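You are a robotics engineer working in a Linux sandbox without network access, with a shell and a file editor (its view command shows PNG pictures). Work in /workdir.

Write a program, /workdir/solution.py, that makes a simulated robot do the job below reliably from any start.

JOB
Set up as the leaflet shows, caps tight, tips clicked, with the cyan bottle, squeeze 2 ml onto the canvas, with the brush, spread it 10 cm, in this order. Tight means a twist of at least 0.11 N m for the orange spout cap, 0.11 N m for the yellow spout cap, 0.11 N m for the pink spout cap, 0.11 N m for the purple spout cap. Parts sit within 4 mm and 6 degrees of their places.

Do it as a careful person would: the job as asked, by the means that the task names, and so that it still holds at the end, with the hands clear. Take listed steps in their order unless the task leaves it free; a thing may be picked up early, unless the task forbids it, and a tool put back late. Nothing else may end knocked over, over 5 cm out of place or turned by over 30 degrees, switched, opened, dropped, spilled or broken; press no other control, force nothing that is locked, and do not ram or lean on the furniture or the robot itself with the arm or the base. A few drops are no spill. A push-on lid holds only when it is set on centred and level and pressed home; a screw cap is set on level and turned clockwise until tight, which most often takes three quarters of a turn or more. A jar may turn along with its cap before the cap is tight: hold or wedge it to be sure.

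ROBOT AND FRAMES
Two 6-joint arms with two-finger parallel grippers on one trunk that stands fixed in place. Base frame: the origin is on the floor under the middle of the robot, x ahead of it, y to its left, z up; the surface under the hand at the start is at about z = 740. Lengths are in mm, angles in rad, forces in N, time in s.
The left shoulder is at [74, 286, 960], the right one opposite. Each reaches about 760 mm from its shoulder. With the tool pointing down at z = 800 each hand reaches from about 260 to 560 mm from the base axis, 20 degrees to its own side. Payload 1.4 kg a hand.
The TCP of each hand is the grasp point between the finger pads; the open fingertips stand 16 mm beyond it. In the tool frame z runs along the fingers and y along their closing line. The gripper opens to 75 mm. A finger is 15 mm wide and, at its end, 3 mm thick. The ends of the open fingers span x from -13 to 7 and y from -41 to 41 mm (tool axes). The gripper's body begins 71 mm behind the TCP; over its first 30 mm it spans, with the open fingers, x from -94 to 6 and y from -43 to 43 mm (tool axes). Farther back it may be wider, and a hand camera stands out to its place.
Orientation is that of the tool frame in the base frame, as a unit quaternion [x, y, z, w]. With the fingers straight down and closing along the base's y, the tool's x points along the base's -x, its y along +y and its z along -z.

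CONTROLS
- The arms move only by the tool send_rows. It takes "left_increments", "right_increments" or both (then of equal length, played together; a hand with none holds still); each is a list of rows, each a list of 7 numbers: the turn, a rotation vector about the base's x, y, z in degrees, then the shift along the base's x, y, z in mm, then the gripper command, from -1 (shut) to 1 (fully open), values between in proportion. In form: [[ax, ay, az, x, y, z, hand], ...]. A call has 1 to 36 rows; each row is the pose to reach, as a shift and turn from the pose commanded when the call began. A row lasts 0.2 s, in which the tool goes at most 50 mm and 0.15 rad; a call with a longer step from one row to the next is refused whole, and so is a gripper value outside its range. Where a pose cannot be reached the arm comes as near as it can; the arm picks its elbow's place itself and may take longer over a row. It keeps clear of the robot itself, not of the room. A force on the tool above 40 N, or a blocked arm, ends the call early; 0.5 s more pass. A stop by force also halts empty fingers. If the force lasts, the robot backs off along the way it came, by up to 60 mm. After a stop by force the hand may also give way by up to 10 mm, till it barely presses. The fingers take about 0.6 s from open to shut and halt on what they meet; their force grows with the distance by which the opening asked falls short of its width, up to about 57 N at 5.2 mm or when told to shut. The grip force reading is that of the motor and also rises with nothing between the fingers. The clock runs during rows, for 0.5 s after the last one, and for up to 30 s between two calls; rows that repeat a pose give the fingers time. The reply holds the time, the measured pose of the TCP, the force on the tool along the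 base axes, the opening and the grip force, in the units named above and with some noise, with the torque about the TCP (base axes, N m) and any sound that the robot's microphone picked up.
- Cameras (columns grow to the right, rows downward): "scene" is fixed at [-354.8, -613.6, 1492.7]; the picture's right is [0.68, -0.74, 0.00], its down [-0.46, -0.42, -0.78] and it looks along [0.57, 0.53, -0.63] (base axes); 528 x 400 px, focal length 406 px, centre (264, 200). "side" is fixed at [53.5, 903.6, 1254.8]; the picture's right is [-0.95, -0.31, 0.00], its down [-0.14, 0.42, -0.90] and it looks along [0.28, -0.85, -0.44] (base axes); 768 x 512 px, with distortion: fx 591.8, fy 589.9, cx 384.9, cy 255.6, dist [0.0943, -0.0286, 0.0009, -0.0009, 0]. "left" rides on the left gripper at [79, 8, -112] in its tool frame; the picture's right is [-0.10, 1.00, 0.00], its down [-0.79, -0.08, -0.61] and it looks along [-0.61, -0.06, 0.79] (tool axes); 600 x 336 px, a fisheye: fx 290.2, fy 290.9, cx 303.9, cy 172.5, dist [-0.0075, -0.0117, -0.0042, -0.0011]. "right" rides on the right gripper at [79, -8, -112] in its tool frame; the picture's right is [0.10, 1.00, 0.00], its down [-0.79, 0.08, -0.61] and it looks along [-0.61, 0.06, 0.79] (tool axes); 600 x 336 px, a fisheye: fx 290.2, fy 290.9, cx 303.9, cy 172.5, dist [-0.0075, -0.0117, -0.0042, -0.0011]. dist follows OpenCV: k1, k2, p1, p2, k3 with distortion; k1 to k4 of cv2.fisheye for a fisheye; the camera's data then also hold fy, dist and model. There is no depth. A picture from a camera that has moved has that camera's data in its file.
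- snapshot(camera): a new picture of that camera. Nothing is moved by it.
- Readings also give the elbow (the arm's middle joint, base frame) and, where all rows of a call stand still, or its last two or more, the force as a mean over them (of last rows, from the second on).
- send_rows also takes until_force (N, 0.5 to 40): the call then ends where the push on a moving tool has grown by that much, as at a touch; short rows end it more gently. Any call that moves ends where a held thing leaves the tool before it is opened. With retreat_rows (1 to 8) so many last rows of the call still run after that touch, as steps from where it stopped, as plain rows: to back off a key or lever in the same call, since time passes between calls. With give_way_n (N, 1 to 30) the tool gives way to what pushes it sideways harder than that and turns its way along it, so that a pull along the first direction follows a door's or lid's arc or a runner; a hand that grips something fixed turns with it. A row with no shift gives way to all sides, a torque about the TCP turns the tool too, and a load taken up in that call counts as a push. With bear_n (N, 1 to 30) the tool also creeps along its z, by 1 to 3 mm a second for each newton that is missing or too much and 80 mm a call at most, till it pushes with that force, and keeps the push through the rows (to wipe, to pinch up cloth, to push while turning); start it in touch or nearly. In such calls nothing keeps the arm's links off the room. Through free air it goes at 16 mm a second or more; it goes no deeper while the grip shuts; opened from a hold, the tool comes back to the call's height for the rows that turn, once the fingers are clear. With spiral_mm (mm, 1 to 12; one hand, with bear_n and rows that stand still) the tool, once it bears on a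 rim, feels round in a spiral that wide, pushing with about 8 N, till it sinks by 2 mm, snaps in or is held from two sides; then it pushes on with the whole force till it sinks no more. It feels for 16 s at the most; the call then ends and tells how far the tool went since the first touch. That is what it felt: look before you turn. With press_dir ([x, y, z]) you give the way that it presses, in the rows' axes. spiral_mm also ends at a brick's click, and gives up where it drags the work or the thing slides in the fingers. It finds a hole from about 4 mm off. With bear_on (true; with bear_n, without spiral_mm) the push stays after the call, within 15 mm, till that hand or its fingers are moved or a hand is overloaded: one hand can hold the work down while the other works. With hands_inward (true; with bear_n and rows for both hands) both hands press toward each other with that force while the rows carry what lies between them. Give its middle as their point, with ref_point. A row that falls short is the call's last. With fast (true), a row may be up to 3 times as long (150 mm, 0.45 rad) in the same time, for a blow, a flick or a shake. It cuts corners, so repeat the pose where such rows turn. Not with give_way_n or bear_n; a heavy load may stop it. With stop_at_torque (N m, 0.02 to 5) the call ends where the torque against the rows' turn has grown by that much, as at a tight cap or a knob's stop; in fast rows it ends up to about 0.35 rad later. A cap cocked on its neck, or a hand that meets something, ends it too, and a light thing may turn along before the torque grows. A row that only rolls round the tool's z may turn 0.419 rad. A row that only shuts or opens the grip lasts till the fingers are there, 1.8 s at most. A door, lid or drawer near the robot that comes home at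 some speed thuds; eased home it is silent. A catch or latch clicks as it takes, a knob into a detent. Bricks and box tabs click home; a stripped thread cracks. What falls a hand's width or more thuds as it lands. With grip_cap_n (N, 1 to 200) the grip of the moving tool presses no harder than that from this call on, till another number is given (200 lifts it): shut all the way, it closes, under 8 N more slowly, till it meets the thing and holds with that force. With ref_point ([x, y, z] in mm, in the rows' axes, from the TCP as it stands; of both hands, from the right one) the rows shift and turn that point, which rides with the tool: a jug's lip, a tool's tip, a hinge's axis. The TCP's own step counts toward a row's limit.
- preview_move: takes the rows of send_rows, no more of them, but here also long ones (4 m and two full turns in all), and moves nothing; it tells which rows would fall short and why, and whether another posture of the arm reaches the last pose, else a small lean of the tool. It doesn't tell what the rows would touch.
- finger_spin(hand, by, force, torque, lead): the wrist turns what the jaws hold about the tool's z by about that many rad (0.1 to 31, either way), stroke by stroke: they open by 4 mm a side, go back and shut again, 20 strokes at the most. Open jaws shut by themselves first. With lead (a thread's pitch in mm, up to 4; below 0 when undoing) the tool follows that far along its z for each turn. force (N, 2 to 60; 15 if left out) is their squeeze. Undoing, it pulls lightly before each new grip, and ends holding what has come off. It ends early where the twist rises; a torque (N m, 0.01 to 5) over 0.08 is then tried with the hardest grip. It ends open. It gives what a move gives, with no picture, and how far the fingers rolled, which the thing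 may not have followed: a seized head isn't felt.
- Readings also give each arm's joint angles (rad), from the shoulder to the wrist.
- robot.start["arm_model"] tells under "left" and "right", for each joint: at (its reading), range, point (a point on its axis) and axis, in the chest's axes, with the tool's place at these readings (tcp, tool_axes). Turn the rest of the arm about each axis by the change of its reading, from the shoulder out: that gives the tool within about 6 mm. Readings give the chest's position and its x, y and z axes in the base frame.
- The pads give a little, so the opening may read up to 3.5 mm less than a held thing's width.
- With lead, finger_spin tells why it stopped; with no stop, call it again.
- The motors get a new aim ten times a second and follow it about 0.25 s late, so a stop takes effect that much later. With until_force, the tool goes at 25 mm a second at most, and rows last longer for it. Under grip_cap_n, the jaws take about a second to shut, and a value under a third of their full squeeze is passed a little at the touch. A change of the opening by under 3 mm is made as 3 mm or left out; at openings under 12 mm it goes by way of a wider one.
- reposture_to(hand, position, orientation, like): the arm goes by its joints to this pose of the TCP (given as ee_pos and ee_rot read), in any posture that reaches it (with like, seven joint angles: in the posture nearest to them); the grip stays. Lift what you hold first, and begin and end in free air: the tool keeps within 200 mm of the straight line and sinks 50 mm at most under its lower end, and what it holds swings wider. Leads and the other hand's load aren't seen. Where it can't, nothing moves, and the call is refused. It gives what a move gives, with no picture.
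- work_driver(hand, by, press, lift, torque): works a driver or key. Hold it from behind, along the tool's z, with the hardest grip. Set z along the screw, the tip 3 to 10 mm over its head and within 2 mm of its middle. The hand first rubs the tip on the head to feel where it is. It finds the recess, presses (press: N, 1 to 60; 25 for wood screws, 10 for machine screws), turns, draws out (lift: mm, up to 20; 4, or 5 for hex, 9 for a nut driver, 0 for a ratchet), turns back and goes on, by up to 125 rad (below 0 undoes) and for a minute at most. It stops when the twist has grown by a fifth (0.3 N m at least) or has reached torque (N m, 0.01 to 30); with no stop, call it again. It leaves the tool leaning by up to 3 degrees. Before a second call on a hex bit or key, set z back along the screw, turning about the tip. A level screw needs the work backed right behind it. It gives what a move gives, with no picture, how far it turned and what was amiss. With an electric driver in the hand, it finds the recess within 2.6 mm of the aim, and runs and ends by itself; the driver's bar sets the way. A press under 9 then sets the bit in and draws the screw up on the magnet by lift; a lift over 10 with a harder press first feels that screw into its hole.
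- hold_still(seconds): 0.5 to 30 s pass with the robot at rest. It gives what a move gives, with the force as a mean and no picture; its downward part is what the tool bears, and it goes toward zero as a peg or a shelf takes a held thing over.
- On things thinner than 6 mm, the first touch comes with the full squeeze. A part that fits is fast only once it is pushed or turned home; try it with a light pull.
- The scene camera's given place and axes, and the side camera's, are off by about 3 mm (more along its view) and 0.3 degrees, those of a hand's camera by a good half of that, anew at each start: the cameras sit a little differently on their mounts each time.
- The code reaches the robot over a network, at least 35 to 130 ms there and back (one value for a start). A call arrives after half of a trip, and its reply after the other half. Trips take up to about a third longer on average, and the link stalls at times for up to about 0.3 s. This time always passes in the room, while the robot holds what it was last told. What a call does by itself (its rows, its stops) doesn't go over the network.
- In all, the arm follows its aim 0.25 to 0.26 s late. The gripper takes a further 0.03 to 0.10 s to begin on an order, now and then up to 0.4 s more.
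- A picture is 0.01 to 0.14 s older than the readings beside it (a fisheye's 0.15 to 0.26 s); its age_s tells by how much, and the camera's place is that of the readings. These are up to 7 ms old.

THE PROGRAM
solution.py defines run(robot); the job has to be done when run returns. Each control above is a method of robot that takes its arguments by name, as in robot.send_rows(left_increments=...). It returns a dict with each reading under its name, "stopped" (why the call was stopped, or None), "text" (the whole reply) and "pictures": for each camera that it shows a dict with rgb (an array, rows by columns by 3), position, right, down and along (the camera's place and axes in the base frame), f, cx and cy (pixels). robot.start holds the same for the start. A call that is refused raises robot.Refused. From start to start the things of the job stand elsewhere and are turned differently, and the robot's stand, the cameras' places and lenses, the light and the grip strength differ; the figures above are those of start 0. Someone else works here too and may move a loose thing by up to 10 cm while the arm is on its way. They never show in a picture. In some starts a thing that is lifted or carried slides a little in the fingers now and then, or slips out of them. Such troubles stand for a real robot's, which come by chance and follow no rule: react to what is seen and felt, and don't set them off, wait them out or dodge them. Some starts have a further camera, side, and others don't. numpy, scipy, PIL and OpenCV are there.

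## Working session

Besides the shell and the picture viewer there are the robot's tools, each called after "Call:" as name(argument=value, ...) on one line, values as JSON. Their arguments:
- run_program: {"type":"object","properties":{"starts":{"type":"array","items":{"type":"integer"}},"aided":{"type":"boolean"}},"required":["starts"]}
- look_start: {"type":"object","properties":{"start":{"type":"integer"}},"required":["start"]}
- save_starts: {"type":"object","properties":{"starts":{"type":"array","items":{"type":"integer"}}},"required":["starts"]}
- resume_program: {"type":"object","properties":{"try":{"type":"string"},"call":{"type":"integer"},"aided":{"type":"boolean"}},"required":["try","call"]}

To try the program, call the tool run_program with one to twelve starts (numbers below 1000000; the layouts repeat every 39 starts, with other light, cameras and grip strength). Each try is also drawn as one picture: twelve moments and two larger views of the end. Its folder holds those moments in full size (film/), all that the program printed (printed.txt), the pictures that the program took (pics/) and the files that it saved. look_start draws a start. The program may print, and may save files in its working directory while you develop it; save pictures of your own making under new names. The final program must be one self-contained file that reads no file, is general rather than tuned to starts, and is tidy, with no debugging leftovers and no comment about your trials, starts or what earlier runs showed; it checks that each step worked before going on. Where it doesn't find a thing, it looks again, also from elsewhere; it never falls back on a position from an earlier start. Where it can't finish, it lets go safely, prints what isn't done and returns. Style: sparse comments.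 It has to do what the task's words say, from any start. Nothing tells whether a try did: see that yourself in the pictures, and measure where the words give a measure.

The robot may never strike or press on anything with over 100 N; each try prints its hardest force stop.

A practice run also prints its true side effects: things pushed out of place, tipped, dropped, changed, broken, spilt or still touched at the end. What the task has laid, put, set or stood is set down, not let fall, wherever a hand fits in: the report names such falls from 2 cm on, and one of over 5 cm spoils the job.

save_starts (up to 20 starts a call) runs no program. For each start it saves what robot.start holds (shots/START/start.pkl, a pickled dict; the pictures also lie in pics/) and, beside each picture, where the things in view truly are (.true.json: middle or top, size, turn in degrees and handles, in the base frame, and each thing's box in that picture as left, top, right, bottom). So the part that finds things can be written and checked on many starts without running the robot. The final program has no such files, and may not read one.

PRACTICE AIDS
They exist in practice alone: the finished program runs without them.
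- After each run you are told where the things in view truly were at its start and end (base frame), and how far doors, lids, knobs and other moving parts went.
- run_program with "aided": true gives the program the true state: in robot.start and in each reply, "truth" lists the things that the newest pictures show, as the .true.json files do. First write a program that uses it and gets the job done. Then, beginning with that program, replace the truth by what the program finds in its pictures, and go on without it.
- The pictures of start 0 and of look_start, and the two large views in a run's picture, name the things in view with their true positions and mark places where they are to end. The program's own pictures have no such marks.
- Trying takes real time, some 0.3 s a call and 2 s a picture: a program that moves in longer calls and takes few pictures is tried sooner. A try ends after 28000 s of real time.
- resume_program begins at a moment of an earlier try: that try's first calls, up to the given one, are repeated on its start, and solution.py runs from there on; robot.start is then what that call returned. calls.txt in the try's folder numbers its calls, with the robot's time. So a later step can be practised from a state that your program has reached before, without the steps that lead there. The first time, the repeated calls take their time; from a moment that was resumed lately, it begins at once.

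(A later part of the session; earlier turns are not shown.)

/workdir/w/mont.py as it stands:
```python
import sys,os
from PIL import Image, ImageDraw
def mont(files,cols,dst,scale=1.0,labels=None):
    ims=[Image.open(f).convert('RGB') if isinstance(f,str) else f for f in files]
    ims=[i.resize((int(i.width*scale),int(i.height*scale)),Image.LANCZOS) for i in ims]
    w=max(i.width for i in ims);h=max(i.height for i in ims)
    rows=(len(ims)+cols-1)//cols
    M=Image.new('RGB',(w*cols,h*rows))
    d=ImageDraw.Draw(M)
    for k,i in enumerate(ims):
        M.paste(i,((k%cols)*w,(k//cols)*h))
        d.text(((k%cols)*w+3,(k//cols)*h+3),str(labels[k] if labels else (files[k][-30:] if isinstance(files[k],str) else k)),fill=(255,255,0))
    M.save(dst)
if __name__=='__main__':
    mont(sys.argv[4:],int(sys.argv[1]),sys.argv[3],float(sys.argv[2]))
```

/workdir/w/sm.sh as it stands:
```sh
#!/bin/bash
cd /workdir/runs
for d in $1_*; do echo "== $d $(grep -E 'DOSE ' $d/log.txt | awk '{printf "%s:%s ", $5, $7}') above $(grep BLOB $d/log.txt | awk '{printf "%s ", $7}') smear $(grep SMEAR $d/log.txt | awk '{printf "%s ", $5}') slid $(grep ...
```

Call:
run_program(starts=[111,113,103,93,99,94,95,97,78,81,85,88])

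```text
start 111: the program ran to its end; ended at 1438 s after 584 calls; force stops 0; side effects: none; picture: runs/040_start111/film.png
truly, at the start (base frame, mm): stool riser middle [354.0, 394.0, 770.0], turned 168.0 degrees; stool riser middle [313.0, 479.0, 770.0], turned 84.0 degrees; stool riser middle [266.0, 393.0, 770.0], turned -96.0 degrees; stool riser middle [255.0, 220.0, 770.0], turned -20.0 degrees; canvas middle [460.0, 335.0, 799.0], turned -90.0 degrees; short orange bottle middle [348.0, -460.0, 795.0], turned -35.0 degrees; short yellow bottle middle [458.0, -308.0, 795.0], turned 111.0 degrees; short pink bottle middle [243.0, -515.0, 795.0], turned 22.0 degrees; short purple bottle middle [286.0, -238.0, 795.0], turned 91.0 degrees; small drip cup middle [506.0, -494.0, 770.0], turned 77.0 degrees; orange spout cap middle [570.0, -375.0, 760.0], turned -116.0 degrees; orange spout tip middle [376.0, -307.0, 749.0], turned 61.0 degrees; yellow spout cap middle [431.0, -454.0, 760.0], turned -78.0 degrees; yellow spout tip middle [520.0, -234.0, 749.0], turned 48.0 degrees; pink spout cap middle [366.0, -244.0, 760.0], turned -85.0 degrees; pink spout tip middle [419.0, -247.0, 749.0], turned -60.0 degrees
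truly, at the end (base frame, mm): stool riser middle [336.0, -105.0, 784.0], turned 89.0 degrees; stool riser middle [336.0, 104.0, 784.0], turned 90.0 degrees; stool riser middle [421.0, 105.0, 784.0], turned -90.0 degrees; stool riser middle [421.0, -104.0, 784.0], turned -90.0 degrees; canvas middle [380.0, 1.0, 823.0], turned -90.0 degrees; short orange bottle middle [507.0, 136.0, 809.0], turned -116.0 degrees; short yellow bottle middle [508.0, 68.0, 809.0], turned -34.0 degrees; short pink bottle middle [508.0, 0.0, 809.0], turned -72.0 degrees; short purple bottle middle [508.0, -67.0, 809.0], turned -94.0 degrees; small drip cup middle [507.0, -135.0, 784.0], turned 147.0 degrees; orange spout cap middle [507.0, 136.0, 871.0], turned 116.0 degrees; orange spout tip middle [507.0, 136.0, 891.0], turned 151.0 degrees; yellow spout cap middle [508.0, 68.0, 871.0], turned 165.0 degrees; yellow spout tip middle [508.0, 68.0, 891.0], turned 78.0 degrees; pink spout cap middle [508.0, 0.0, 871.0], turned 127.0 degrees; pink spout tip middle [508.0, 0.0, 891.0], turned -40.0 degrees
volume 3.16 reach 119

start 113: the program ran to its end; ended at 1501 s after 612 calls; force stops 0; side effects: none; picture: runs/040_start113/film.png
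truly, at the start (base frame, mm): stool riser middle [278.0, 384.0, 770.0], turned 44.0 degrees; stool riser middle [397.0, 296.0, 770.0], turned -9.0 degrees; stool riser middle [358.0, 202.0, 770.0], turned 92.0 degrees; stool riser middle [313.0, 309.0, 770.0], turned 96.0 degrees; canvas middle [510.0, 285.0, 799.0], turned -90.0 degrees; short orange bottle middle [444.0, -427.0, 795.0], turned -81.0 degrees; short yellow bottle middle [399.0, -285.0, 795.0], turned 57.0 degrees; short pink bottle middle [376.0, -392.0, 795.0], turned -179.0 degrees; short purple bottle middle [256.0, -344.0, 795.0], turned -156.0 degrees; small drip cup middle [481.0, -577.0, 770.0], turned -72.0 degrees; orange spout cap middle [244.0, -281.0, 760.0], turned -85.0 degrees; orange spout tip middle [310.0, -415.0, 749.0], turned -113.0 degrees; yellow spout cap middle [491.0, -296.0, 760.0], turned 56.0 degrees; yellow spout tip middle [318.0, -276.0, 749.0], turned 136.0 degrees; pink spout cap middle [399.0, -502.0, 760.0], turned 11.0 degrees; pink spout tip middle [644.0, -326.0, 749.0], turned -89.0 degrees
truly, at the end (base frame, mm): stool riser middle [387.0, -155.0, 784.0], turned 0.0 degrees; stool riser middle [471.0, 54.0, 784.0], turned 0.0 degrees; stool riser middle [471.0, -155.0, 784.0], turned 0.0 degrees; stool riser middle [387.0, 55.0, 784.0], turned 90.0 degrees; canvas middle [428.0, -50.0, 823.0], turned -89.0 degrees; short orange bottle middle [557.0, 86.0, 809.0], turned 156.0 degrees; short yellow bottle middle [557.0, 18.0, 809.0], turned -84.0 degrees; short pink bottle middle [559.0, -49.0, 809.0], turned 40.0 degrees; short purple bottle middle [559.0, -117.0, 809.0], turned 20.0 degrees; small drip cup middle [557.0, -186.0, 784.0], turned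 8.0 degrees; orange spout cap middle [557.0, 86.0, 871.0], turned 178.0 degrees; orange spout tip middle [557.0, 86.0, 891.0], turned -3.0 degrees; yellow spout cap middle [557.0, 18.0, 871.0], turned -87.0 degrees; yellow spout tip middle [557.0, 18.0, 891.0], turned 177.0 degrees; pink spout cap middle [559.0, -49.0, 871.0], turned -106.0 degrees; pink spout tip middle [559.0, -49.0, 891.0], turned -30.0 degrees
volume 2.58 reach 112

start 103: the program ran to its end; ended at 1747 s after 686 calls; force stops 0; side effects: none; picture: runs/040_start103/film.png
truly, at the start (base frame, mm): stool riser middle [485.0, 303.0, 770.0], turned -10.0 degrees; stool riser middle [456.0, 448.0, 770.0], turned 85.0 degrees; stool riser middle [476.0, 369.0, 770.0], turned -92.0 degrees; stool riser middle [402.0, 334.0, 770.0], turned -169.0 degrees; canvas middle [610.0, 335.0, 799.0], turned -90.0 degrees; short orange bottle middle [664.0, -519.0, 795.0], turned -150.0 degrees; short yellow bottle middle [513.0, -251.0, 795.0], turned -171.0 degrees; short pink bottle middle [458.0, -373.0, 795.0], turned 114.0 degrees; short purple bottle middle [405.0, -221.0, 795.0], turned 19.0 degrees; small drip cup middle [537.0, -369.0, 770.0], turned 126.0 degrees; orange spout cap middle [463.0, -447.0, 760.0], turned 20.0 degrees; orange spout tip middle [369.0, -131.0, 749.0], turned 69.0 degrees; yellow spout cap middle [675.0, -231.0, 760.0], turned 42.0 degrees; yellow spout tip middle [405.0, -149.0, 749.0], turned -13.0 degrees; pink spout cap middle [786.0, -439.0, 760.0], turned -127.0 degrees; pink spout tip middle [655.0, -434.0, 749.0], turned 175.0 degrees
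truly, at the end (base frame, mm): stool riser middle [487.0, -106.0, 784.0], turned 0.0 degrees; stool riser middle [571.0, -106.0, 784.0], turned 90.0 degrees; stool riser middle [486.0, 105.0, 784.0], turned -90.0 degrees; stool riser middle [571.0, 104.0, 784.0], turned -180.0 degrees; canvas middle [528.0, -3.0, 823.0], turned -90.0 degrees; short orange bottle middle [659.0, 135.0, 809.0], turned 121.0 degrees; short yellow bottle middle [658.0, 68.0, 809.0], turned 25.0 degrees; short pink bottle middle [658.0, -1.0, 809.0], turned -28.0 degrees; short purple bottle middle [658.0, -69.0, 809.0], turned -153.0 degrees; small drip cup middle [658.0, -136.0, 784.0], turned 167.0 degrees; orange spout cap middle [659.0, 135.0, 871.0], turned -70.0 degrees; orange spout tip middle [659.0, 135.0, 891.0], turned 109.0 degrees; yellow spout cap middle [658.0, 68.0, 871.0], turned -41.0 degrees; yellow spout tip middle [658.0, 68.0, 891.0], turned 27.0 degrees; pink spout cap middle [658.0, -1.0, 871.0], turned 91.0 degrees; pink spout tip middle [658.0, -1.0, 891.0], turned -146.0 degrees
volume 2.99 reach 112

start 93: the program ran to its end; ended at 1519 s after 622 calls; force stops 0; side effects: none; picture: runs/040_start93/film.png
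truly, at the start (base frame, mm): stool riser middle [209.0, 389.0, 770.0], turned -6.0 degrees; stool riser middle [238.0, 208.0, 770.0], turned -7.0 degrees; stool riser middle [334.0, 445.0, 770.0], turned -161.0 degrees; stool riser middle [272.0, 308.0, 770.0], turned -130.0 degrees; canvas middle [460.0, 385.0, 799.0], turned -90.0 degrees; short orange bottle middle [397.0, -456.0, 795.0], turned 112.0 degrees; short yellow bottle middle [412.0, -296.0, 795.0], turned -33.0 degrees; short pink bottle middle [543.0, -348.0, 795.0], turned -117.0 degrees; short purple bottle middle [508.0, -432.0, 795.0], turned 78.0 degrees; small drip cup middle [306.0, -206.0, 770.0], turned -5.0 degrees; orange spout cap middle [583.0, -265.0, 760.0], turned -41.0 degrees; orange spout tip middle [256.0, -90.0, 749.0], turned 94.0 degrees; yellow spout cap middle [331.0, -318.0, 760.0], turned 87.0 degrees; yellow spout tip middle [496.0, -188.0, 749.0], turned -22.0 degrees; pink spout cap middle [240.0, -192.0, 760.0], turned 118.0 degrees; pink spout tip middle [236.0, -319.0, 749.0], turned 4.0 degrees
truly, at the end (base frame, mm): stool riser middle [336.0, 156.0, 784.0], turned 0.0 degrees; stool riser middle [419.0, 156.0, 784.0], turned 0.0 degrees; stool riser middle [420.0, -54.0, 784.0], turned 180.0 degrees; stool riser middle [336.0, -55.0, 784.0], turned -89.0 degrees; canvas middle [376.0, 51.0, 823.0], turned -90.0 degrees; short orange bottle middle [507.0, 186.0, 809.0], turned 52.0 degrees; short yellow bottle middle [508.0, 119.0, 809.0], turned 26.0 degrees; short pink bottle middle [509.0, 50.0, 809.0], turned 116.0 degrees; short purple bottle middle [508.0, -17.0, 809.0], turned -55.0 degrees; small drip cup middle [507.0, -85.0, 784.0], turned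 15.0 degrees; orange spout cap middle [507.0, 186.0, 871.0], turned -165.0 degrees; orange spout tip middle [507.0, 186.0, 891.0], turned 154.0 degrees; yellow spout cap middle [508.0, 119.0, 871.0], turned 123.0 degrees; yellow spout tip middle [508.0, 119.0, 891.0], turned -2.0 degrees; pink spout cap middle [509.0, 50.0, 871.0], turned -17.0 degrees; pink spout tip middle [509.0, 50.0, 891.0], turned 74.0 degrees
volume 2.34 reach 119

start 99: the program ran to its end; ended at 1664 s after 675 calls; force stops 0; side effects: none; picture: runs/040_start99/film.png
truly, at the start (base frame, mm): stool riser middle [335.0, 444.0, 770.0], turned 109.0 degrees; stool riser middle [284.0, 303.0, 770.0], turned 49.0 degrees; stool riser middle [289.0, 590.0, 770.0], turned 1.0 degrees; stool riser middle [330.0, 520.0, 770.0], turned -155.0 degrees; canvas middle [510.0, 435.0, 799.0], turned -90.0 degrees; short orange bottle middle [334.0, -437.0, 795.0], turned 127.0 degrees; short yellow bottle middle [322.0, -195.0, 795.0], turned -92.0 degrees; short pink bottle middle [316.0, -358.0, 795.0], turned 7.0 degrees; short purple bottle middle [415.0, -382.0, 795.0], turned -19.0 degrees; small drip cup middle [431.0, -165.0, 770.0], turned -179.0 degrees; orange spout cap middle [577.0, -259.0, 760.0], turned 46.0 degrees; orange spout tip middle [270.0, -228.0, 749.0], turned 122.0 degrees; yellow spout cap middle [322.0, -271.0, 760.0], turned 52.0 degrees; yellow spout tip middle [598.0, -135.0, 749.0], turned -107.0 degrees; pink spout cap middle [384.0, -297.0, 760.0], turned -104.0 degrees; pink spout tip middle [371.0, -108.0, 749.0], turned 14.0 degrees
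truly, at the end (base frame, mm): stool riser middle [471.0, 206.0, 784.0], turned 90.0 degrees; stool riser middle [387.0, 206.0, 784.0], turned 90.0 degrees; stool riser middle [386.0, -5.0, 784.0], turned -90.0 degrees; stool riser middle [471.0, -4.0, 784.0], turned 180.0 degrees; canvas middle [431.0, 101.0, 823.0], turned -89.0 degrees; short orange bottle middle [559.0, 236.0, 809.0], turned 64.0 degrees; short yellow bottle middle [557.0, 169.0, 809.0], turned 130.0 degrees; short pink bottle middle [558.0, 100.0, 809.0], turned -78.0 degrees; short purple bottle middle [558.0, 32.0, 809.0], turned -157.0 degrees; small drip cup middle [558.0, -36.0, 784.0], turned -159.0 degrees; orange spout cap middle [559.0, 236.0, 871.0], turned -63.0 degrees; orange spout tip middle [559.0, 236.0, 891.0], turned -168.0 degrees; yellow spout cap middle [557.0, 169.0, 871.0], turned -81.0 degrees; yellow spout tip middle [557.0, 169.0, 891.0], turned -46.0 degrees; pink spout cap middle [558.0, 100.0, 871.0], turned 87.0 degrees; pink spout tip middle [558.0, 100.0, 891.0], turned 33.0 degrees
volume 2.36 reach 116

start 94: the program ran to its end; ended at 1536 s after 643 calls; force stops 0; side effects: none; picture: runs/040_start94/film.png
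truly, at the start (base frame, mm): stool riser middle [290.0, 304.0, 770.0], turned -69.0 degrees; stool riser middle [282.0, 228.0, 770.0], turned 123.0 degrees; stool riser middle [307.0, 425.0, 770.0], turned -116.0 degrees; stool riser middle [326.0, 560.0, 770.0], turned -13.0 degrees; canvas middle [510.0, 435.0, 799.0], turned -90.0 degrees; short orange bottle middle [410.0, -331.0, 795.0], turned 28.0 degrees; short yellow bottle middle [618.0, -369.0, 795.0], turned 142.0 degrees; short pink bottle middle [282.0, -329.0, 795.0], turned -41.0 degrees; short purple bottle middle [368.0, -251.0, 795.0], turned 177.0 degrees; small drip cup middle [435.0, -205.0, 770.0], turned 7.0 degrees; orange spout cap middle [280.0, -97.0, 760.0], turned -176.0 degrees; orange spout tip middle [485.0, -141.0, 749.0], turned 165.0 degrees; yellow spout cap middle [300.0, -242.0, 760.0], turned -137.0 degrees; yellow spout tip middle [455.0, -138.0, 749.0], turned -86.0 degrees; pink spout cap middle [397.0, -138.0, 760.0], turned -47.0 degrees; pink spout tip middle [289.0, -139.0, 749.0], turned -135.0 degrees
truly, at the end (base frame, mm): stool riser middle [386.0, 205.0, 784.0], turned -90.0 degrees; stool riser middle [387.0, -5.0, 784.0], turned 180.0 degrees; stool riser middle [471.0, 204.0, 784.0], turned 179.0 degrees; stool riser middle [470.0, -4.0, 784.0], turned -90.0 degrees; canvas middle [428.0, 102.0, 823.0], turned -89.0 degrees; short orange bottle middle [558.0, 236.0, 809.0], turned 127.0 degrees; short yellow bottle middle [557.0, 167.0, 809.0], turned 26.0 degrees; short pink bottle middle [559.0, 100.0, 809.0], turned -178.0 degrees; short purple bottle middle [558.0, 32.0, 809.0], turned 11.0 degrees; small drip cup middle [557.0, -36.0, 784.0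], turned 38.0 degrees; orange spout cap middle [558.0, 236.0, 871.0], turned -46.0 degrees; orange spout tip middle [558.0, 236.0, 891.0], turned -164.0 degrees; yellow spout cap middle [557.0, 167.0, 871.0], turned 105.0 degrees; yellow spout tip middle [557.0, 167.0, 891.0], turned -65.0 degrees; pink spout cap middle [559.0, 100.0, 871.0], turned 166.0 degrees; pink spout tip middle [559.0, 100.0, 891.0], turned -85.0 degrees
volume 2.43 reach 113

start 95: the program ran to its end; ended at 1763 s after 705 calls; force stops 0; side effects: none; picture: runs/040_start95/film.png
truly, at the start (base frame, mm): stool riser middle [430.0, 224.0, 770.0], turned -100.0 degrees; stool riser middle [487.0, 371.0, 770.0], turned 101.0 degrees; stool riser middle [437.0, 513.0, 770.0], turned -63.0 degrees; stool riser middle [401.0, 288.0, 770.0], turned -89.0 degrees; canvas middle [610.0, 335.0, 799.0], turned -90.0 degrees; short orange bottle middle [552.0, -476.0, 795.0], turned 1.0 degrees; short yellow bottle middle [465.0, -321.0, 795.0], turned -107.0 degrees; short pink bottle middle [351.0, -341.0, 795.0], turned 146.0 degrees; short purple bottle middle [394.0, -155.0, 795.0], turned -89.0 degrees; small drip cup middle [555.0, -397.0, 770.0], turned -21.0 degrees; orange spout cap middle [725.0, -389.0, 760.0], turned 49.0 degrees; yellow spout cap middle [523.0, -226.0, 760.0], turned 99.0 degrees; yellow spout tip middle [663.0, -340.0, 749.0], turned -175.0 degrees; pink spout cap middle [691.0, -295.0, 760.0], turned -114.0 degrees; purple spout cap middle [617.0, -298.0, 760.0], turned -147.0 degrees; purple spout tip middle [476.0, -201.0, 749.0], turned 4.0 degrees
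truly, at the end (base frame, mm): stool riser middle [572.0, -105.0, 784.0], turned -180.0 degrees; stool riser middle [488.0, -104.0, 784.0], turned 90.0 degrees; stool riser middle [571.0, 106.0, 784.0], turned -91.0 degrees; stool riser middle [487.0, 104.0, 784.0], turned -90.0 degrees; canvas middle [529.0, 0.0, 823.0], turned -90.0 degrees; short orange bottle middle [658.0, 136.0, 809.0], turned -100.0 degrees; short yellow bottle middle [658.0, 68.0, 809.0], turned 175.0 degrees; short pink bottle middle [658.0, 1.0, 809.0], turned -42.0 degrees; short purple bottle middle [659.0, -68.0, 809.0], turned 92.0 degrees; small drip cup middle [660.0, -136.0, 784.0], turned 49.0 degrees; orange spout cap middle [658.0, 136.0, 871.0], turned -31.0 degrees; orange spout tip middle [658.0, 136.0, 891.0], turned 92.0 degrees; yellow spout cap middle [658.0, 68.0, 871.0], turned -8.0 degrees; yellow spout tip middle [658.0, 69.0, 891.0], turned -105.0 degrees; pink spout cap middle [658.0, 1.0, 871.0], turned 109.0 degrees; pink spout tip middle [658.0, 1.0, 891.0], turned 84.0 degrees
volume 2.18 reach 113

start 97: the program ran to its end; ended at 1597 s after 622 calls; force stops 0; side effects: none; picture: runs/040_start97/film.png
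truly, at the start (base frame, mm): stool riser middle [409.0, 401.0, 770.0], turned -40.0 degrees; stool riser middle [450.0, 252.0, 770.0], turned -12.0 degrees; stool riser middle [312.0, 325.0, 770.0], turned 169.0 degrees; stool riser middle [377.0, 243.0, 770.0], turned 15.0 degrees; canvas middle [560.0, 335.0, 799.0], turned -90.0 degrees; short orange bottle middle [372.0, -235.0, 795.0], turned -87.0 degrees; short yellow bottle middle [481.0, -302.0, 795.0], turned 123.0 degrees; short pink bottle middle [462.0, -550.0, 795.0], turned 92.0 degrees; short purple bottle middle [390.0, -416.0, 795.0], turned 82.0 degrees; small drip cup middle [402.0, -338.0, 770.0], turned -74.0 degrees; orange spout cap middle [600.0, -278.0, 760.0], turned -91.0 degrees; orange spout tip middle [322.0, -281.0, 749.0], turned -111.0 degrees; yellow spout cap middle [494.0, -452.0, 760.0], turned -114.0 degrees; yellow spout tip middle [637.0, -210.0, 749.0], turned 9.0 degrees; pink spout cap middle [650.0, -404.0, 760.0], turned 26.0 degrees; pink spout tip middle [550.0, -247.0, 749.0], turned -86.0 degrees
truly, at the end (base frame, mm): stool riser middle [437.0, 105.0, 784.0], turned -90.0 degrees; stool riser middle [521.0, 106.0, 784.0], turned 0.0 degrees; stool riser middle [521.0, -105.0, 784.0], turned 91.0 degrees; stool riser middle [437.0, -104.0, 784.0], turned 0.0 degrees; canvas middle [479.0, -1.0, 823.0], turned -88.0 degrees; short orange bottle middle [609.0, 136.0, 809.0], turned 119.0 degrees; short yellow bottle middle [608.0, 67.0, 809.0], turned -30.0 degrees; short pink bottle middle [609.0, 0.0, 809.0], turned -27.0 degrees; short purple bottle middle [608.0, -67.0, 809.0], turned -59.0 degrees; small drip cup middle [607.0, -136.0, 784.0], turned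 -24.0 degrees; orange spout cap middle [609.0, 136.0, 871.0], turned -177.0 degrees; orange spout tip middle [609.0, 136.0, 891.0], turned -42.0 degrees; yellow spout cap middle [608.0, 67.0, 871.0], turned 121.0 degrees; yellow spout tip middle [608.0, 67.0, 891.0], turned 29.0 degrees; pink spout cap middle [609.0, 0.0, 871.0], turned -109.0 degrees; pink spout tip middle [609.0, 0.0, 891.0], turned -55.0 degrees
volume 2.54 reach 103

start 78: the program ran to its end; ended at 1516 s after 611 calls; force stops 0; side effects: none; picture: runs/040_start78/film.png
truly, at the start (base frame, mm): stool riser middle [231.0, 431.0, 770.0], turned -58.0 degrees; stool riser middle [282.0, 268.0, 770.0], turned -108.0 degrees; stool riser middle [311.0, 349.0, 770.0], turned 72.0 degrees; stool riser middle [321.0, 455.0, 770.0], turned 154.0 degrees; canvas middle [460.0, 335.0, 799.0], turned -90.0 degrees; short orange bottle middle [313.0, -545.0, 795.0], turned -40.0 degrees; short yellow bottle middle [398.0, -519.0, 795.0], turned -51.0 degrees; short pink bottle middle [431.0, -245.0, 795.0], turned 34.0 degrees; short purple bottle middle [326.0, -455.0, 795.0], turned -96.0 degrees; small drip cup middle [424.0, -338.0, 770.0], turned 16.0 degrees; orange spout cap middle [219.0, -121.0, 760.0], turned 81.0 degrees; orange spout tip middle [492.0, -219.0, 749.0], turned 100.0 degrees; yellow spout cap middle [542.0, -370.0, 760.0], turned 168.0 degrees; yellow spout tip middle [536.0, -257.0, 749.0], turned 67.0 degrees; pink spout cap middle [241.0, -281.0, 760.0], turned 160.0 degrees; pink spout tip middle [220.0, -212.0, 749.0], turned -64.0 degrees
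truly, at the end (base frame, mm): stool riser middle [337.0, 104.0, 784.0], turned -90.0 degrees; stool riser middle [421.0, -105.0, 784.0], turned -180.0 degrees; stool riser middle [337.0, -105.0, 784.0], turned 90.0 degrees; stool riser middle [421.0, 105.0, 784.0], turned 90.0 degrees; canvas middle [376.0, -1.0, 823.0], turned -88.0 degrees; short orange bottle middle [508.0, 135.0, 809.0], turned -121.0 degrees; short yellow bottle middle [507.0, 69.0, 809.0], turned -167.0 degrees; short pink bottle middle [509.0, 0.0, 809.0], turned -111.0 degrees; short purple bottle middle [508.0, -68.0, 809.0], turned 139.0 degrees; small drip cup middle [507.0, -135.0, 784.0], turned 85.0 degrees; orange spout cap middle [508.0, 135.0, 871.0], turned -174.0 degrees; orange spout tip middle [508.0, 135.0, 891.0], turned 149.0 degrees; yellow spout cap middle [507.0, 69.0, 871.0], turned 18.0 degrees; yellow spout tip middle [507.0, 69.0, 891.0], turned 117.0 degrees; pink spout cap middle [509.0, 0.0, 871.0], turned 42.0 degrees; pink spout tip middle [509.0, 0.0, 891.0], turned 5.0 degrees
volume 3.14 reach 114

start 81: the program ran to its end; ended at 1682 s after 673 calls; force stops 0; side effects: none; picture: runs/040_start81/film.png
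truly, at the start (base frame, mm): stool riser middle [510.0, 563.0, 770.0], turned -86.0 degrees; stool riser middle [425.0, 348.0, 770.0], turned -174.0 degrees; stool riser middle [340.0, 416.0, 770.0], turned 134.0 degrees; stool riser middle [341.0, 239.0, 770.0], turned 38.0 degrees; canvas middle [560.0, 385.0, 799.0], turned -90.0 degrees; short orange bottle middle [382.0, -184.0, 795.0], turned 40.0 degrees; short yellow bottle middle [442.0, -255.0, 795.0], turned -96.0 degrees; short pink bottle middle [442.0, -469.0, 795.0], turned -1.0 degrees; short purple bottle middle [368.0, -313.0, 795.0], turned 124.0 degrees; small drip cup middle [520.0, -390.0, 770.0], turned 28.0 degrees; orange spout cap middle [656.0, -289.0, 760.0], turned 148.0 degrees; orange spout tip middle [534.0, -226.0, 749.0], turned -61.0 degrees; yellow spout cap middle [369.0, -474.0, 760.0], turned 24.0 degrees; yellow spout tip middle [584.0, -339.0, 749.0], turned -135.0 degrees; pink spout cap middle [740.0, -107.0, 760.0], turned -134.0 degrees; pink spout tip middle [546.0, -193.0, 749.0], turned -105.0 degrees
truly, at the end (base frame, mm): stool riser middle [437.0, 154.0, 784.0], turned -90.0 degrees; stool riser middle [521.0, -54.0, 784.0], turned -180.0 degrees; stool riser middle [521.0, 154.0, 784.0], turned 90.0 degrees; stool riser middle [437.0, -55.0, 784.0], turned 90.0 degrees; canvas middle [476.0, 50.0, 823.0], turned -88.0 degrees; short orange bottle middle [608.0, 186.0, 809.0], turned -92.0 degrees; short yellow bottle middle [607.0, 118.0, 809.0], turned 114.0 degrees; short pink bottle middle [608.0, 49.0, 809.0], turned -125.0 degrees; short purple bottle middle [607.0, -19.0, 809.0], turned -50.0 degrees; small drip cup middle [607.0, -86.0, 784.0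], turned 49.0 degrees; orange spout cap middle [608.0, 186.0, 871.0], turned 81.0 degrees; orange spout tip middle [608.0, 186.0, 891.0], turned 40.0 degrees; yellow spout cap middle [608.0, 118.0, 871.0], turned -40.0 degrees; yellow spout tip middle [607.0, 118.0, 891.0], turned -54.0 degrees; pink spout cap middle [608.0, 49.0, 871.0], turned 63.0 degrees; pink spout tip middle [608.0, 49.0, 891.0], turned -85.0 degrees
volume 2.27 reach 112

start 85: the program ran to its end; ended at 1681 s after 669 calls; force stops 0; side effects: none; picture: runs/040_start85/film.png
truly, at the start (base frame, mm): stool riser middle [409.0, 340.0, 770.0], turned 84.0 degrees; stool riser middle [432.0, 484.0, 770.0], turned 64.0 degrees; stool riser middle [346.0, 443.0, 770.0], turned 74.0 degrees; stool riser middle [447.0, 248.0, 770.0], turned 112.0 degrees; canvas middle [560.0, 335.0, 799.0], turned -90.0 degrees; short orange bottle middle [524.0, -233.0, 795.0], turned 111.0 degrees; short yellow bottle middle [414.0, -224.0, 795.0], turned -78.0 degrees; short pink bottle middle [346.0, -299.0, 795.0], turned -59.0 degrees; short purple bottle middle [325.0, -218.0, 795.0], turned -67.0 degrees; small drip cup middle [382.0, -529.0, 770.0], turned 74.0 degrees; orange spout cap middle [621.0, -463.0, 760.0], turned 12.0 degrees; orange spout tip middle [405.0, -428.0, 749.0], turned -105.0 degrees; yellow spout cap middle [535.0, -422.0, 760.0], turned -76.0 degrees; yellow spout tip middle [615.0, -364.0, 749.0], turned 39.0 degrees; pink spout cap middle [331.0, -126.0, 760.0], turned 115.0 degrees; pink spout tip middle [367.0, -465.0, 749.0], turned 103.0 degrees
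truly, at the end (base frame, mm): stool riser middle [521.0, 106.0, 784.0], turned 90.0 degrees; stool riser middle [436.0, -106.0, 784.0], turned 0.0 degrees; stool riser middle [437.0, 104.0, 784.0], turned 90.0 degrees; stool riser middle [521.0, -104.0, 784.0], turned 90.0 degrees; canvas middle [477.0, -1.0, 823.0], turned -90.0 degrees; short orange bottle middle [607.0, 136.0, 809.0], turned -64.0 degrees; short yellow bottle middle [609.0, 69.0, 809.0], turned 147.0 degrees; short pink bottle middle [607.0, 0.0, 809.0], turned 118.0 degrees; short purple bottle middle [607.0, -68.0, 809.0], turned 89.0 degrees; small drip cup middle [607.0, -135.0, 784.0], turned 155.0 degrees; orange spout cap middle [607.0, 136.0, 871.0], turned -73.0 degrees; orange spout tip middle [607.0, 136.0, 891.0], turned -23.0 degrees; yellow spout cap middle [609.0, 69.0, 871.0], turned 158.0 degrees; yellow spout tip middle [609.0, 69.0, 891.0], turned 80.0 degrees; pink spout cap middle [607.0, 0.0, 871.0], turned -27.0 degrees; pink spout tip middle [607.0, 0.0, 891.0], turned 165.0 degrees
volume 2.58 reach 112

start 88: the program ran to its end; ended at 1682 s after 661 calls; force stops 0; side effects: none; picture: runs/040_start88/film.png
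truly, at the start (base frame, mm): stool riser middle [384.0, 458.0, 770.0], turned 80.0 degrees; stool riser middle [475.0, 287.0, 770.0], turned 104.0 degrees; stool riser middle [462.0, 372.0, 770.0], turned 98.0 degrees; stool riser middle [383.0, 251.0, 770.0], turned 22.0 degrees; canvas middle [610.0, 335.0, 799.0], turned -90.0 degrees; short orange bottle middle [456.0, -276.0, 795.0], turned 3.0 degrees; short yellow bottle middle [454.0, -355.0, 795.0], turned 172.0 degrees; short pink bottle middle [606.0, -238.0, 795.0], turned 167.0 degrees; short purple bottle middle [465.0, -480.0, 795.0], turned -63.0 degrees; small drip cup middle [643.0, -458.0, 770.0], turned 90.0 degrees; orange spout cap middle [543.0, -232.0, 760.0], turned 95.0 degrees; orange spout tip middle [512.0, -335.0, 749.0], turned 22.0 degrees; yellow spout cap middle [362.0, -233.0, 760.0], turned -55.0 degrees; yellow spout tip middle [710.0, -260.0, 749.0], turned 79.0 degrees; pink spout cap middle [404.0, -144.0, 760.0], turned -169.0 degrees; pink spout tip middle [406.0, -64.0, 749.0], turned 149.0 degrees
truly, at the end (base frame, mm): stool riser middle [487.0, 105.0, 784.0], turned 90.0 degrees; stool riser middle [487.0, -104.0, 784.0], turned 90.0 degrees; stool riser middle [571.0, 105.0, 784.0], turned 90.0 degrees; stool riser middle [572.0, -104.0, 784.0], turned 0.0 degrees; canvas middle [529.0, 0.0, 823.0], turned -90.0 degrees; short orange bottle middle [659.0, 137.0, 809.0], turned -143.0 degrees; short yellow bottle middle [658.0, 69.0, 809.0], turned 31.0 degrees; short pink bottle middle [659.0, 1.0, 809.0], turned 4.0 degrees; short purple bottle middle [659.0, -68.0, 809.0], turned 159.0 degrees; small drip cup middle [659.0, -136.0, 784.0], turned 122.0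 degrees; orange spout cap middle [659.0, 137.0, 871.0], turned -41.0 degrees; orange spout tip middle [659.0, 137.0, 891.0], turned 93.0 degrees; yellow spout cap middle [658.0, 69.0, 871.0], turned -177.0 degrees; yellow spout tip middle [658.0, 69.0, 891.0], turned 150.0 degrees; pink spout cap middle [659.0, 1.0, 871.0], turned 37.0 degrees; pink spout tip middle [659.0, 1.0, 891.0], turned 170.0 degrees
volume 2.60 reach 118
```

```bash
cd /workdir/w; ./sm.sh 040; for d in /workdir/runs/040_*; do echo -n "${d##*_} "; grep -h "pulse lasted" $d/log.txt | awk '{printf "%s(%s) ", $6,$8}'; grep "PLACED canvas" $d/log.txt | tail -1 | cut -c1-100; done; python mont.py 4 1 a.png $(for d in /workdir/runs/040_*; do ls $d/v/p*.png | tail -1; done)
```

```text
== 040_start103 12.00:2.99  above 3.10  smear 112.27  slid 1
== 040_start111 12.00:1.03 12.00:1.96 12.00:3.16  above 3.26  smear 118.56  slid 0
== 040_start113 12.00:0.89 12.00:2.58  above 2.77  smear 111.63  slid 0
== 040_start78 12.00:1.96 12.00:3.14  above 3.02  smear 113.63  slid 0
== 040_start81 12.00:2.27  above 2.26  smear 112.14  slid 0
[380 t1010 c100] TROUBLE Failed the purple cap has been moved
== 040_start85 12.00:1.30 12.00:2.58  above 2.64  smear 111.77  slid 0
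[90 t226 c53] TROUBLE Failed the riser does not sit in its place
[184 t433 c66] TROUBLE Failed the yellow bottle slipped from the fingers
== 040_start88 12.00:2.60  above 2.65  smear 117.82  slid 2
== 040_start93 12.00:1.22 12.00:2.34  above 2.07  smear 118.86  slid 3
== 040_start94 12.00:2.43  above 2.32  smear 113.28  slid 3
[28 t81 c44] TROUBLE Failed the riser has been moved
== 040_start95 12.00:2.18  above 2.22  smear 112.93  slid 0
== 040_start97 12.00:2.54  above 2.54  smear 103.28  slid 1
== 040_start99 12.00:1.30 12.00:2.36  above 2.35  smear 116.48  slid 0
start103 1.80(1.71) [683 t1740 c141] PLACED canvas [-0.95 -1.33  0.    0.    0.    0.14]  [518.27   3.1 ]
start111 1.00(1.00) 1.40(1.42) 1.00(0.81) [580 t1424 c118] PLACED canvas [ 1.32 -0.08  0.    0.    0.    0.32]  [372.81  -1.48]
start113 1.00(1.00) 1.70(1.81) [609 t1495 c129] PLACED canvas [-1.77  0.71  0.    0.    0.    0.7 ]  [419.   -48.78]
start78 1.80(1.78) 1.10(0.50) [607 t1504 c135] PLACED canvas [-2.57 -1.7   0.    0.    0.    1.63]  [371.84  -1.75]
start81 1.80(1.79) [669 t1668 c144] PLACED canvas [-3.05  0.73  0.    0.    0.    1.86]  [481.02  45.53]
start85 1.00(1.00) 1.00(0.92) [665 t1667 c135] PLACED canvas [-2.21 -0.62  0.    0.    0.    0.22]  [470.05   6.95]
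start88 1.90(1.85) [657 t1670 c134] PLACED canvas [-0.5   0.84  0.    0.    0.    0.3 ]  [518.79   6.68]
start93 1.00(1.00) 1.00(1.06) [619 t1512 c129] PLACED canvas [-1.94  2.05  0.    0.    0.    0.42]  [384.47  50.37]
start94 1.70(1.79) [640 t1528 c126] PLACED canvas [-0.7   2.26  0.    0.    0.    0.86]  [414.03 106.43]
start95 1.50(1.65) [701 t1752 c145] PLACED canvas [-0.45 -1.16  0.    0.    0.    0.17]  [535.93  -3.53]
start97 1.60(1.59) [618 t1583 c134] PLACED canvas [-1.32  0.63  0.    0.    0.    2.09]  [479.93   3.45]
start99 1.00(1.00) 1.00(0.92) [671 t1652 c144] PLACED canvas [1.87 1.96 0.   0.   0.   1.04]  [430.26  93.42]
```

View /workdir/w/a.png

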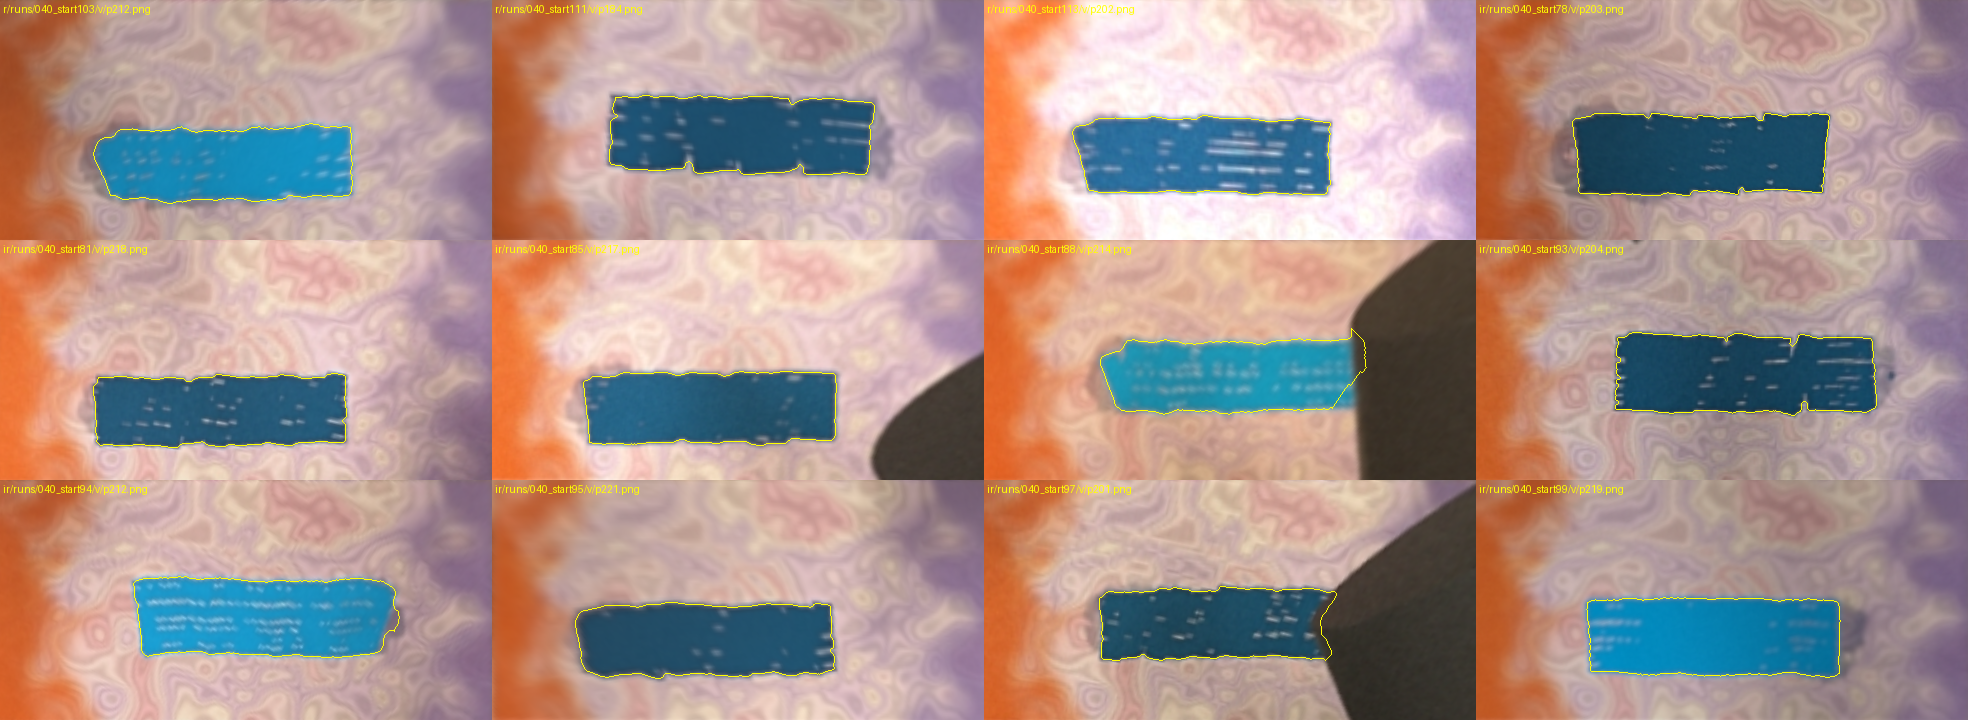

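```bash
cd /workdir/w; ls; ls src; wc -l src/*; cat build.py
```

```text
a.png
b.png
ba.py
ba_P.npy
build.py
c.png
colors.py
crop.py
d.png
db.pkl
dev.py
devhooks.py
dump.py
dumpall.py
dumpl.py
dumpv.py
e.png
e1.py
e2.py
e3.py
e4.py
e5.py
e50.py
ed.py
errfit.py
errs.py
exp1.py
exp2.py
exp3.py
fit1.pkl
full.py
geo.py
kin.py
lag.pkl
lay.py
lg.sh
lib0.py
log.txt
mkdb.py
mock.py
mockall.sh
mont.py
slides.py
sm.sh
src
src_old1
src_old10
src_old11
src_old2
src_old3
src_old4
src_old5
src_old6
src_old7
src_old8
src_old9
startviews.pkl
t1.py
t10.py
t100.py
t101.py
t102.py
t103.py
t104.py
t11.py
t12.py
t13.py
t14.py
t15.py
t16.py
t17.py
t18.py
t19.py
t2.py
t20.py
t21.py
t22.py
t23.py
t24.py
t25.py
t26.py
t27.py
t28.py
t29.py
t3.py
t30.py
t31.py
t32.py
t33.py
t34.py
t4.py
t40.py
t41.py
t42.py
t43.py
t5.py
t50.py
t51.py
t52.py
t53.py
t54.py
t55.py
t56.py
t57.py
t58.py
t59.py
t6.py
t60.py
t61.py
t62.py
t63.py
t64.py
t65.py
t66.py
t67.py
t7.py
t70.py
t71.py
t72.py
t73.py
t74.py
t75.py
t76.py
t77.py
t78.py
t8.py
t80.py
t81.py
t82.py
t83.py
t84.py
t85.py
t86.py
t9.py
t90.py
t91.py
t92.py
t93.py
t94.py
t95.py
t96.py
t97.py
t98.py
t99.py
tr.py
trayfit.py
truth.py
v005.pkl
x1.py
x2.py
x3.py
x4.py
x5.py
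x6.py
x7.py
xc.py
y1.py
y10.py
y11.py
y2.py
y3.py
y4.py
y5.py
y6.py
y7.py
y8.py
y9.py
a_base.py
b_view.py
c_things.py
d_arm.py
e_world.py
f_hands.py
g_job.py
h_paint.py
   257 src/a_base.py
   256 src/b_view.py
   358 src/c_things.py
   191 src/d_arm.py
   446 src/e_world.py
   423 src/f_hands.py
   256 src/g_job.py
   241 src/h_paint.py
  2428 total
import sys,glob,re
src=''.join(open(f).read() for f in sorted(glob.glob('/workdir/w/src/*.py')))
if len(sys.argv)>1 and sys.argv[1]=='final':
    src=''.join(l for l in src.splitlines(True) if not l.rstrip().endswith('# dev'))
else:
    src+=open('/workdir/w/devhooks.py').read()+''.join('\n\n'+open(f).read() for f in sys.argv[1:])
compile(src,'solution.py','exec')
open('/workdir/solution.py','w').write(src); print(len(src.splitlines()),'lines')
```

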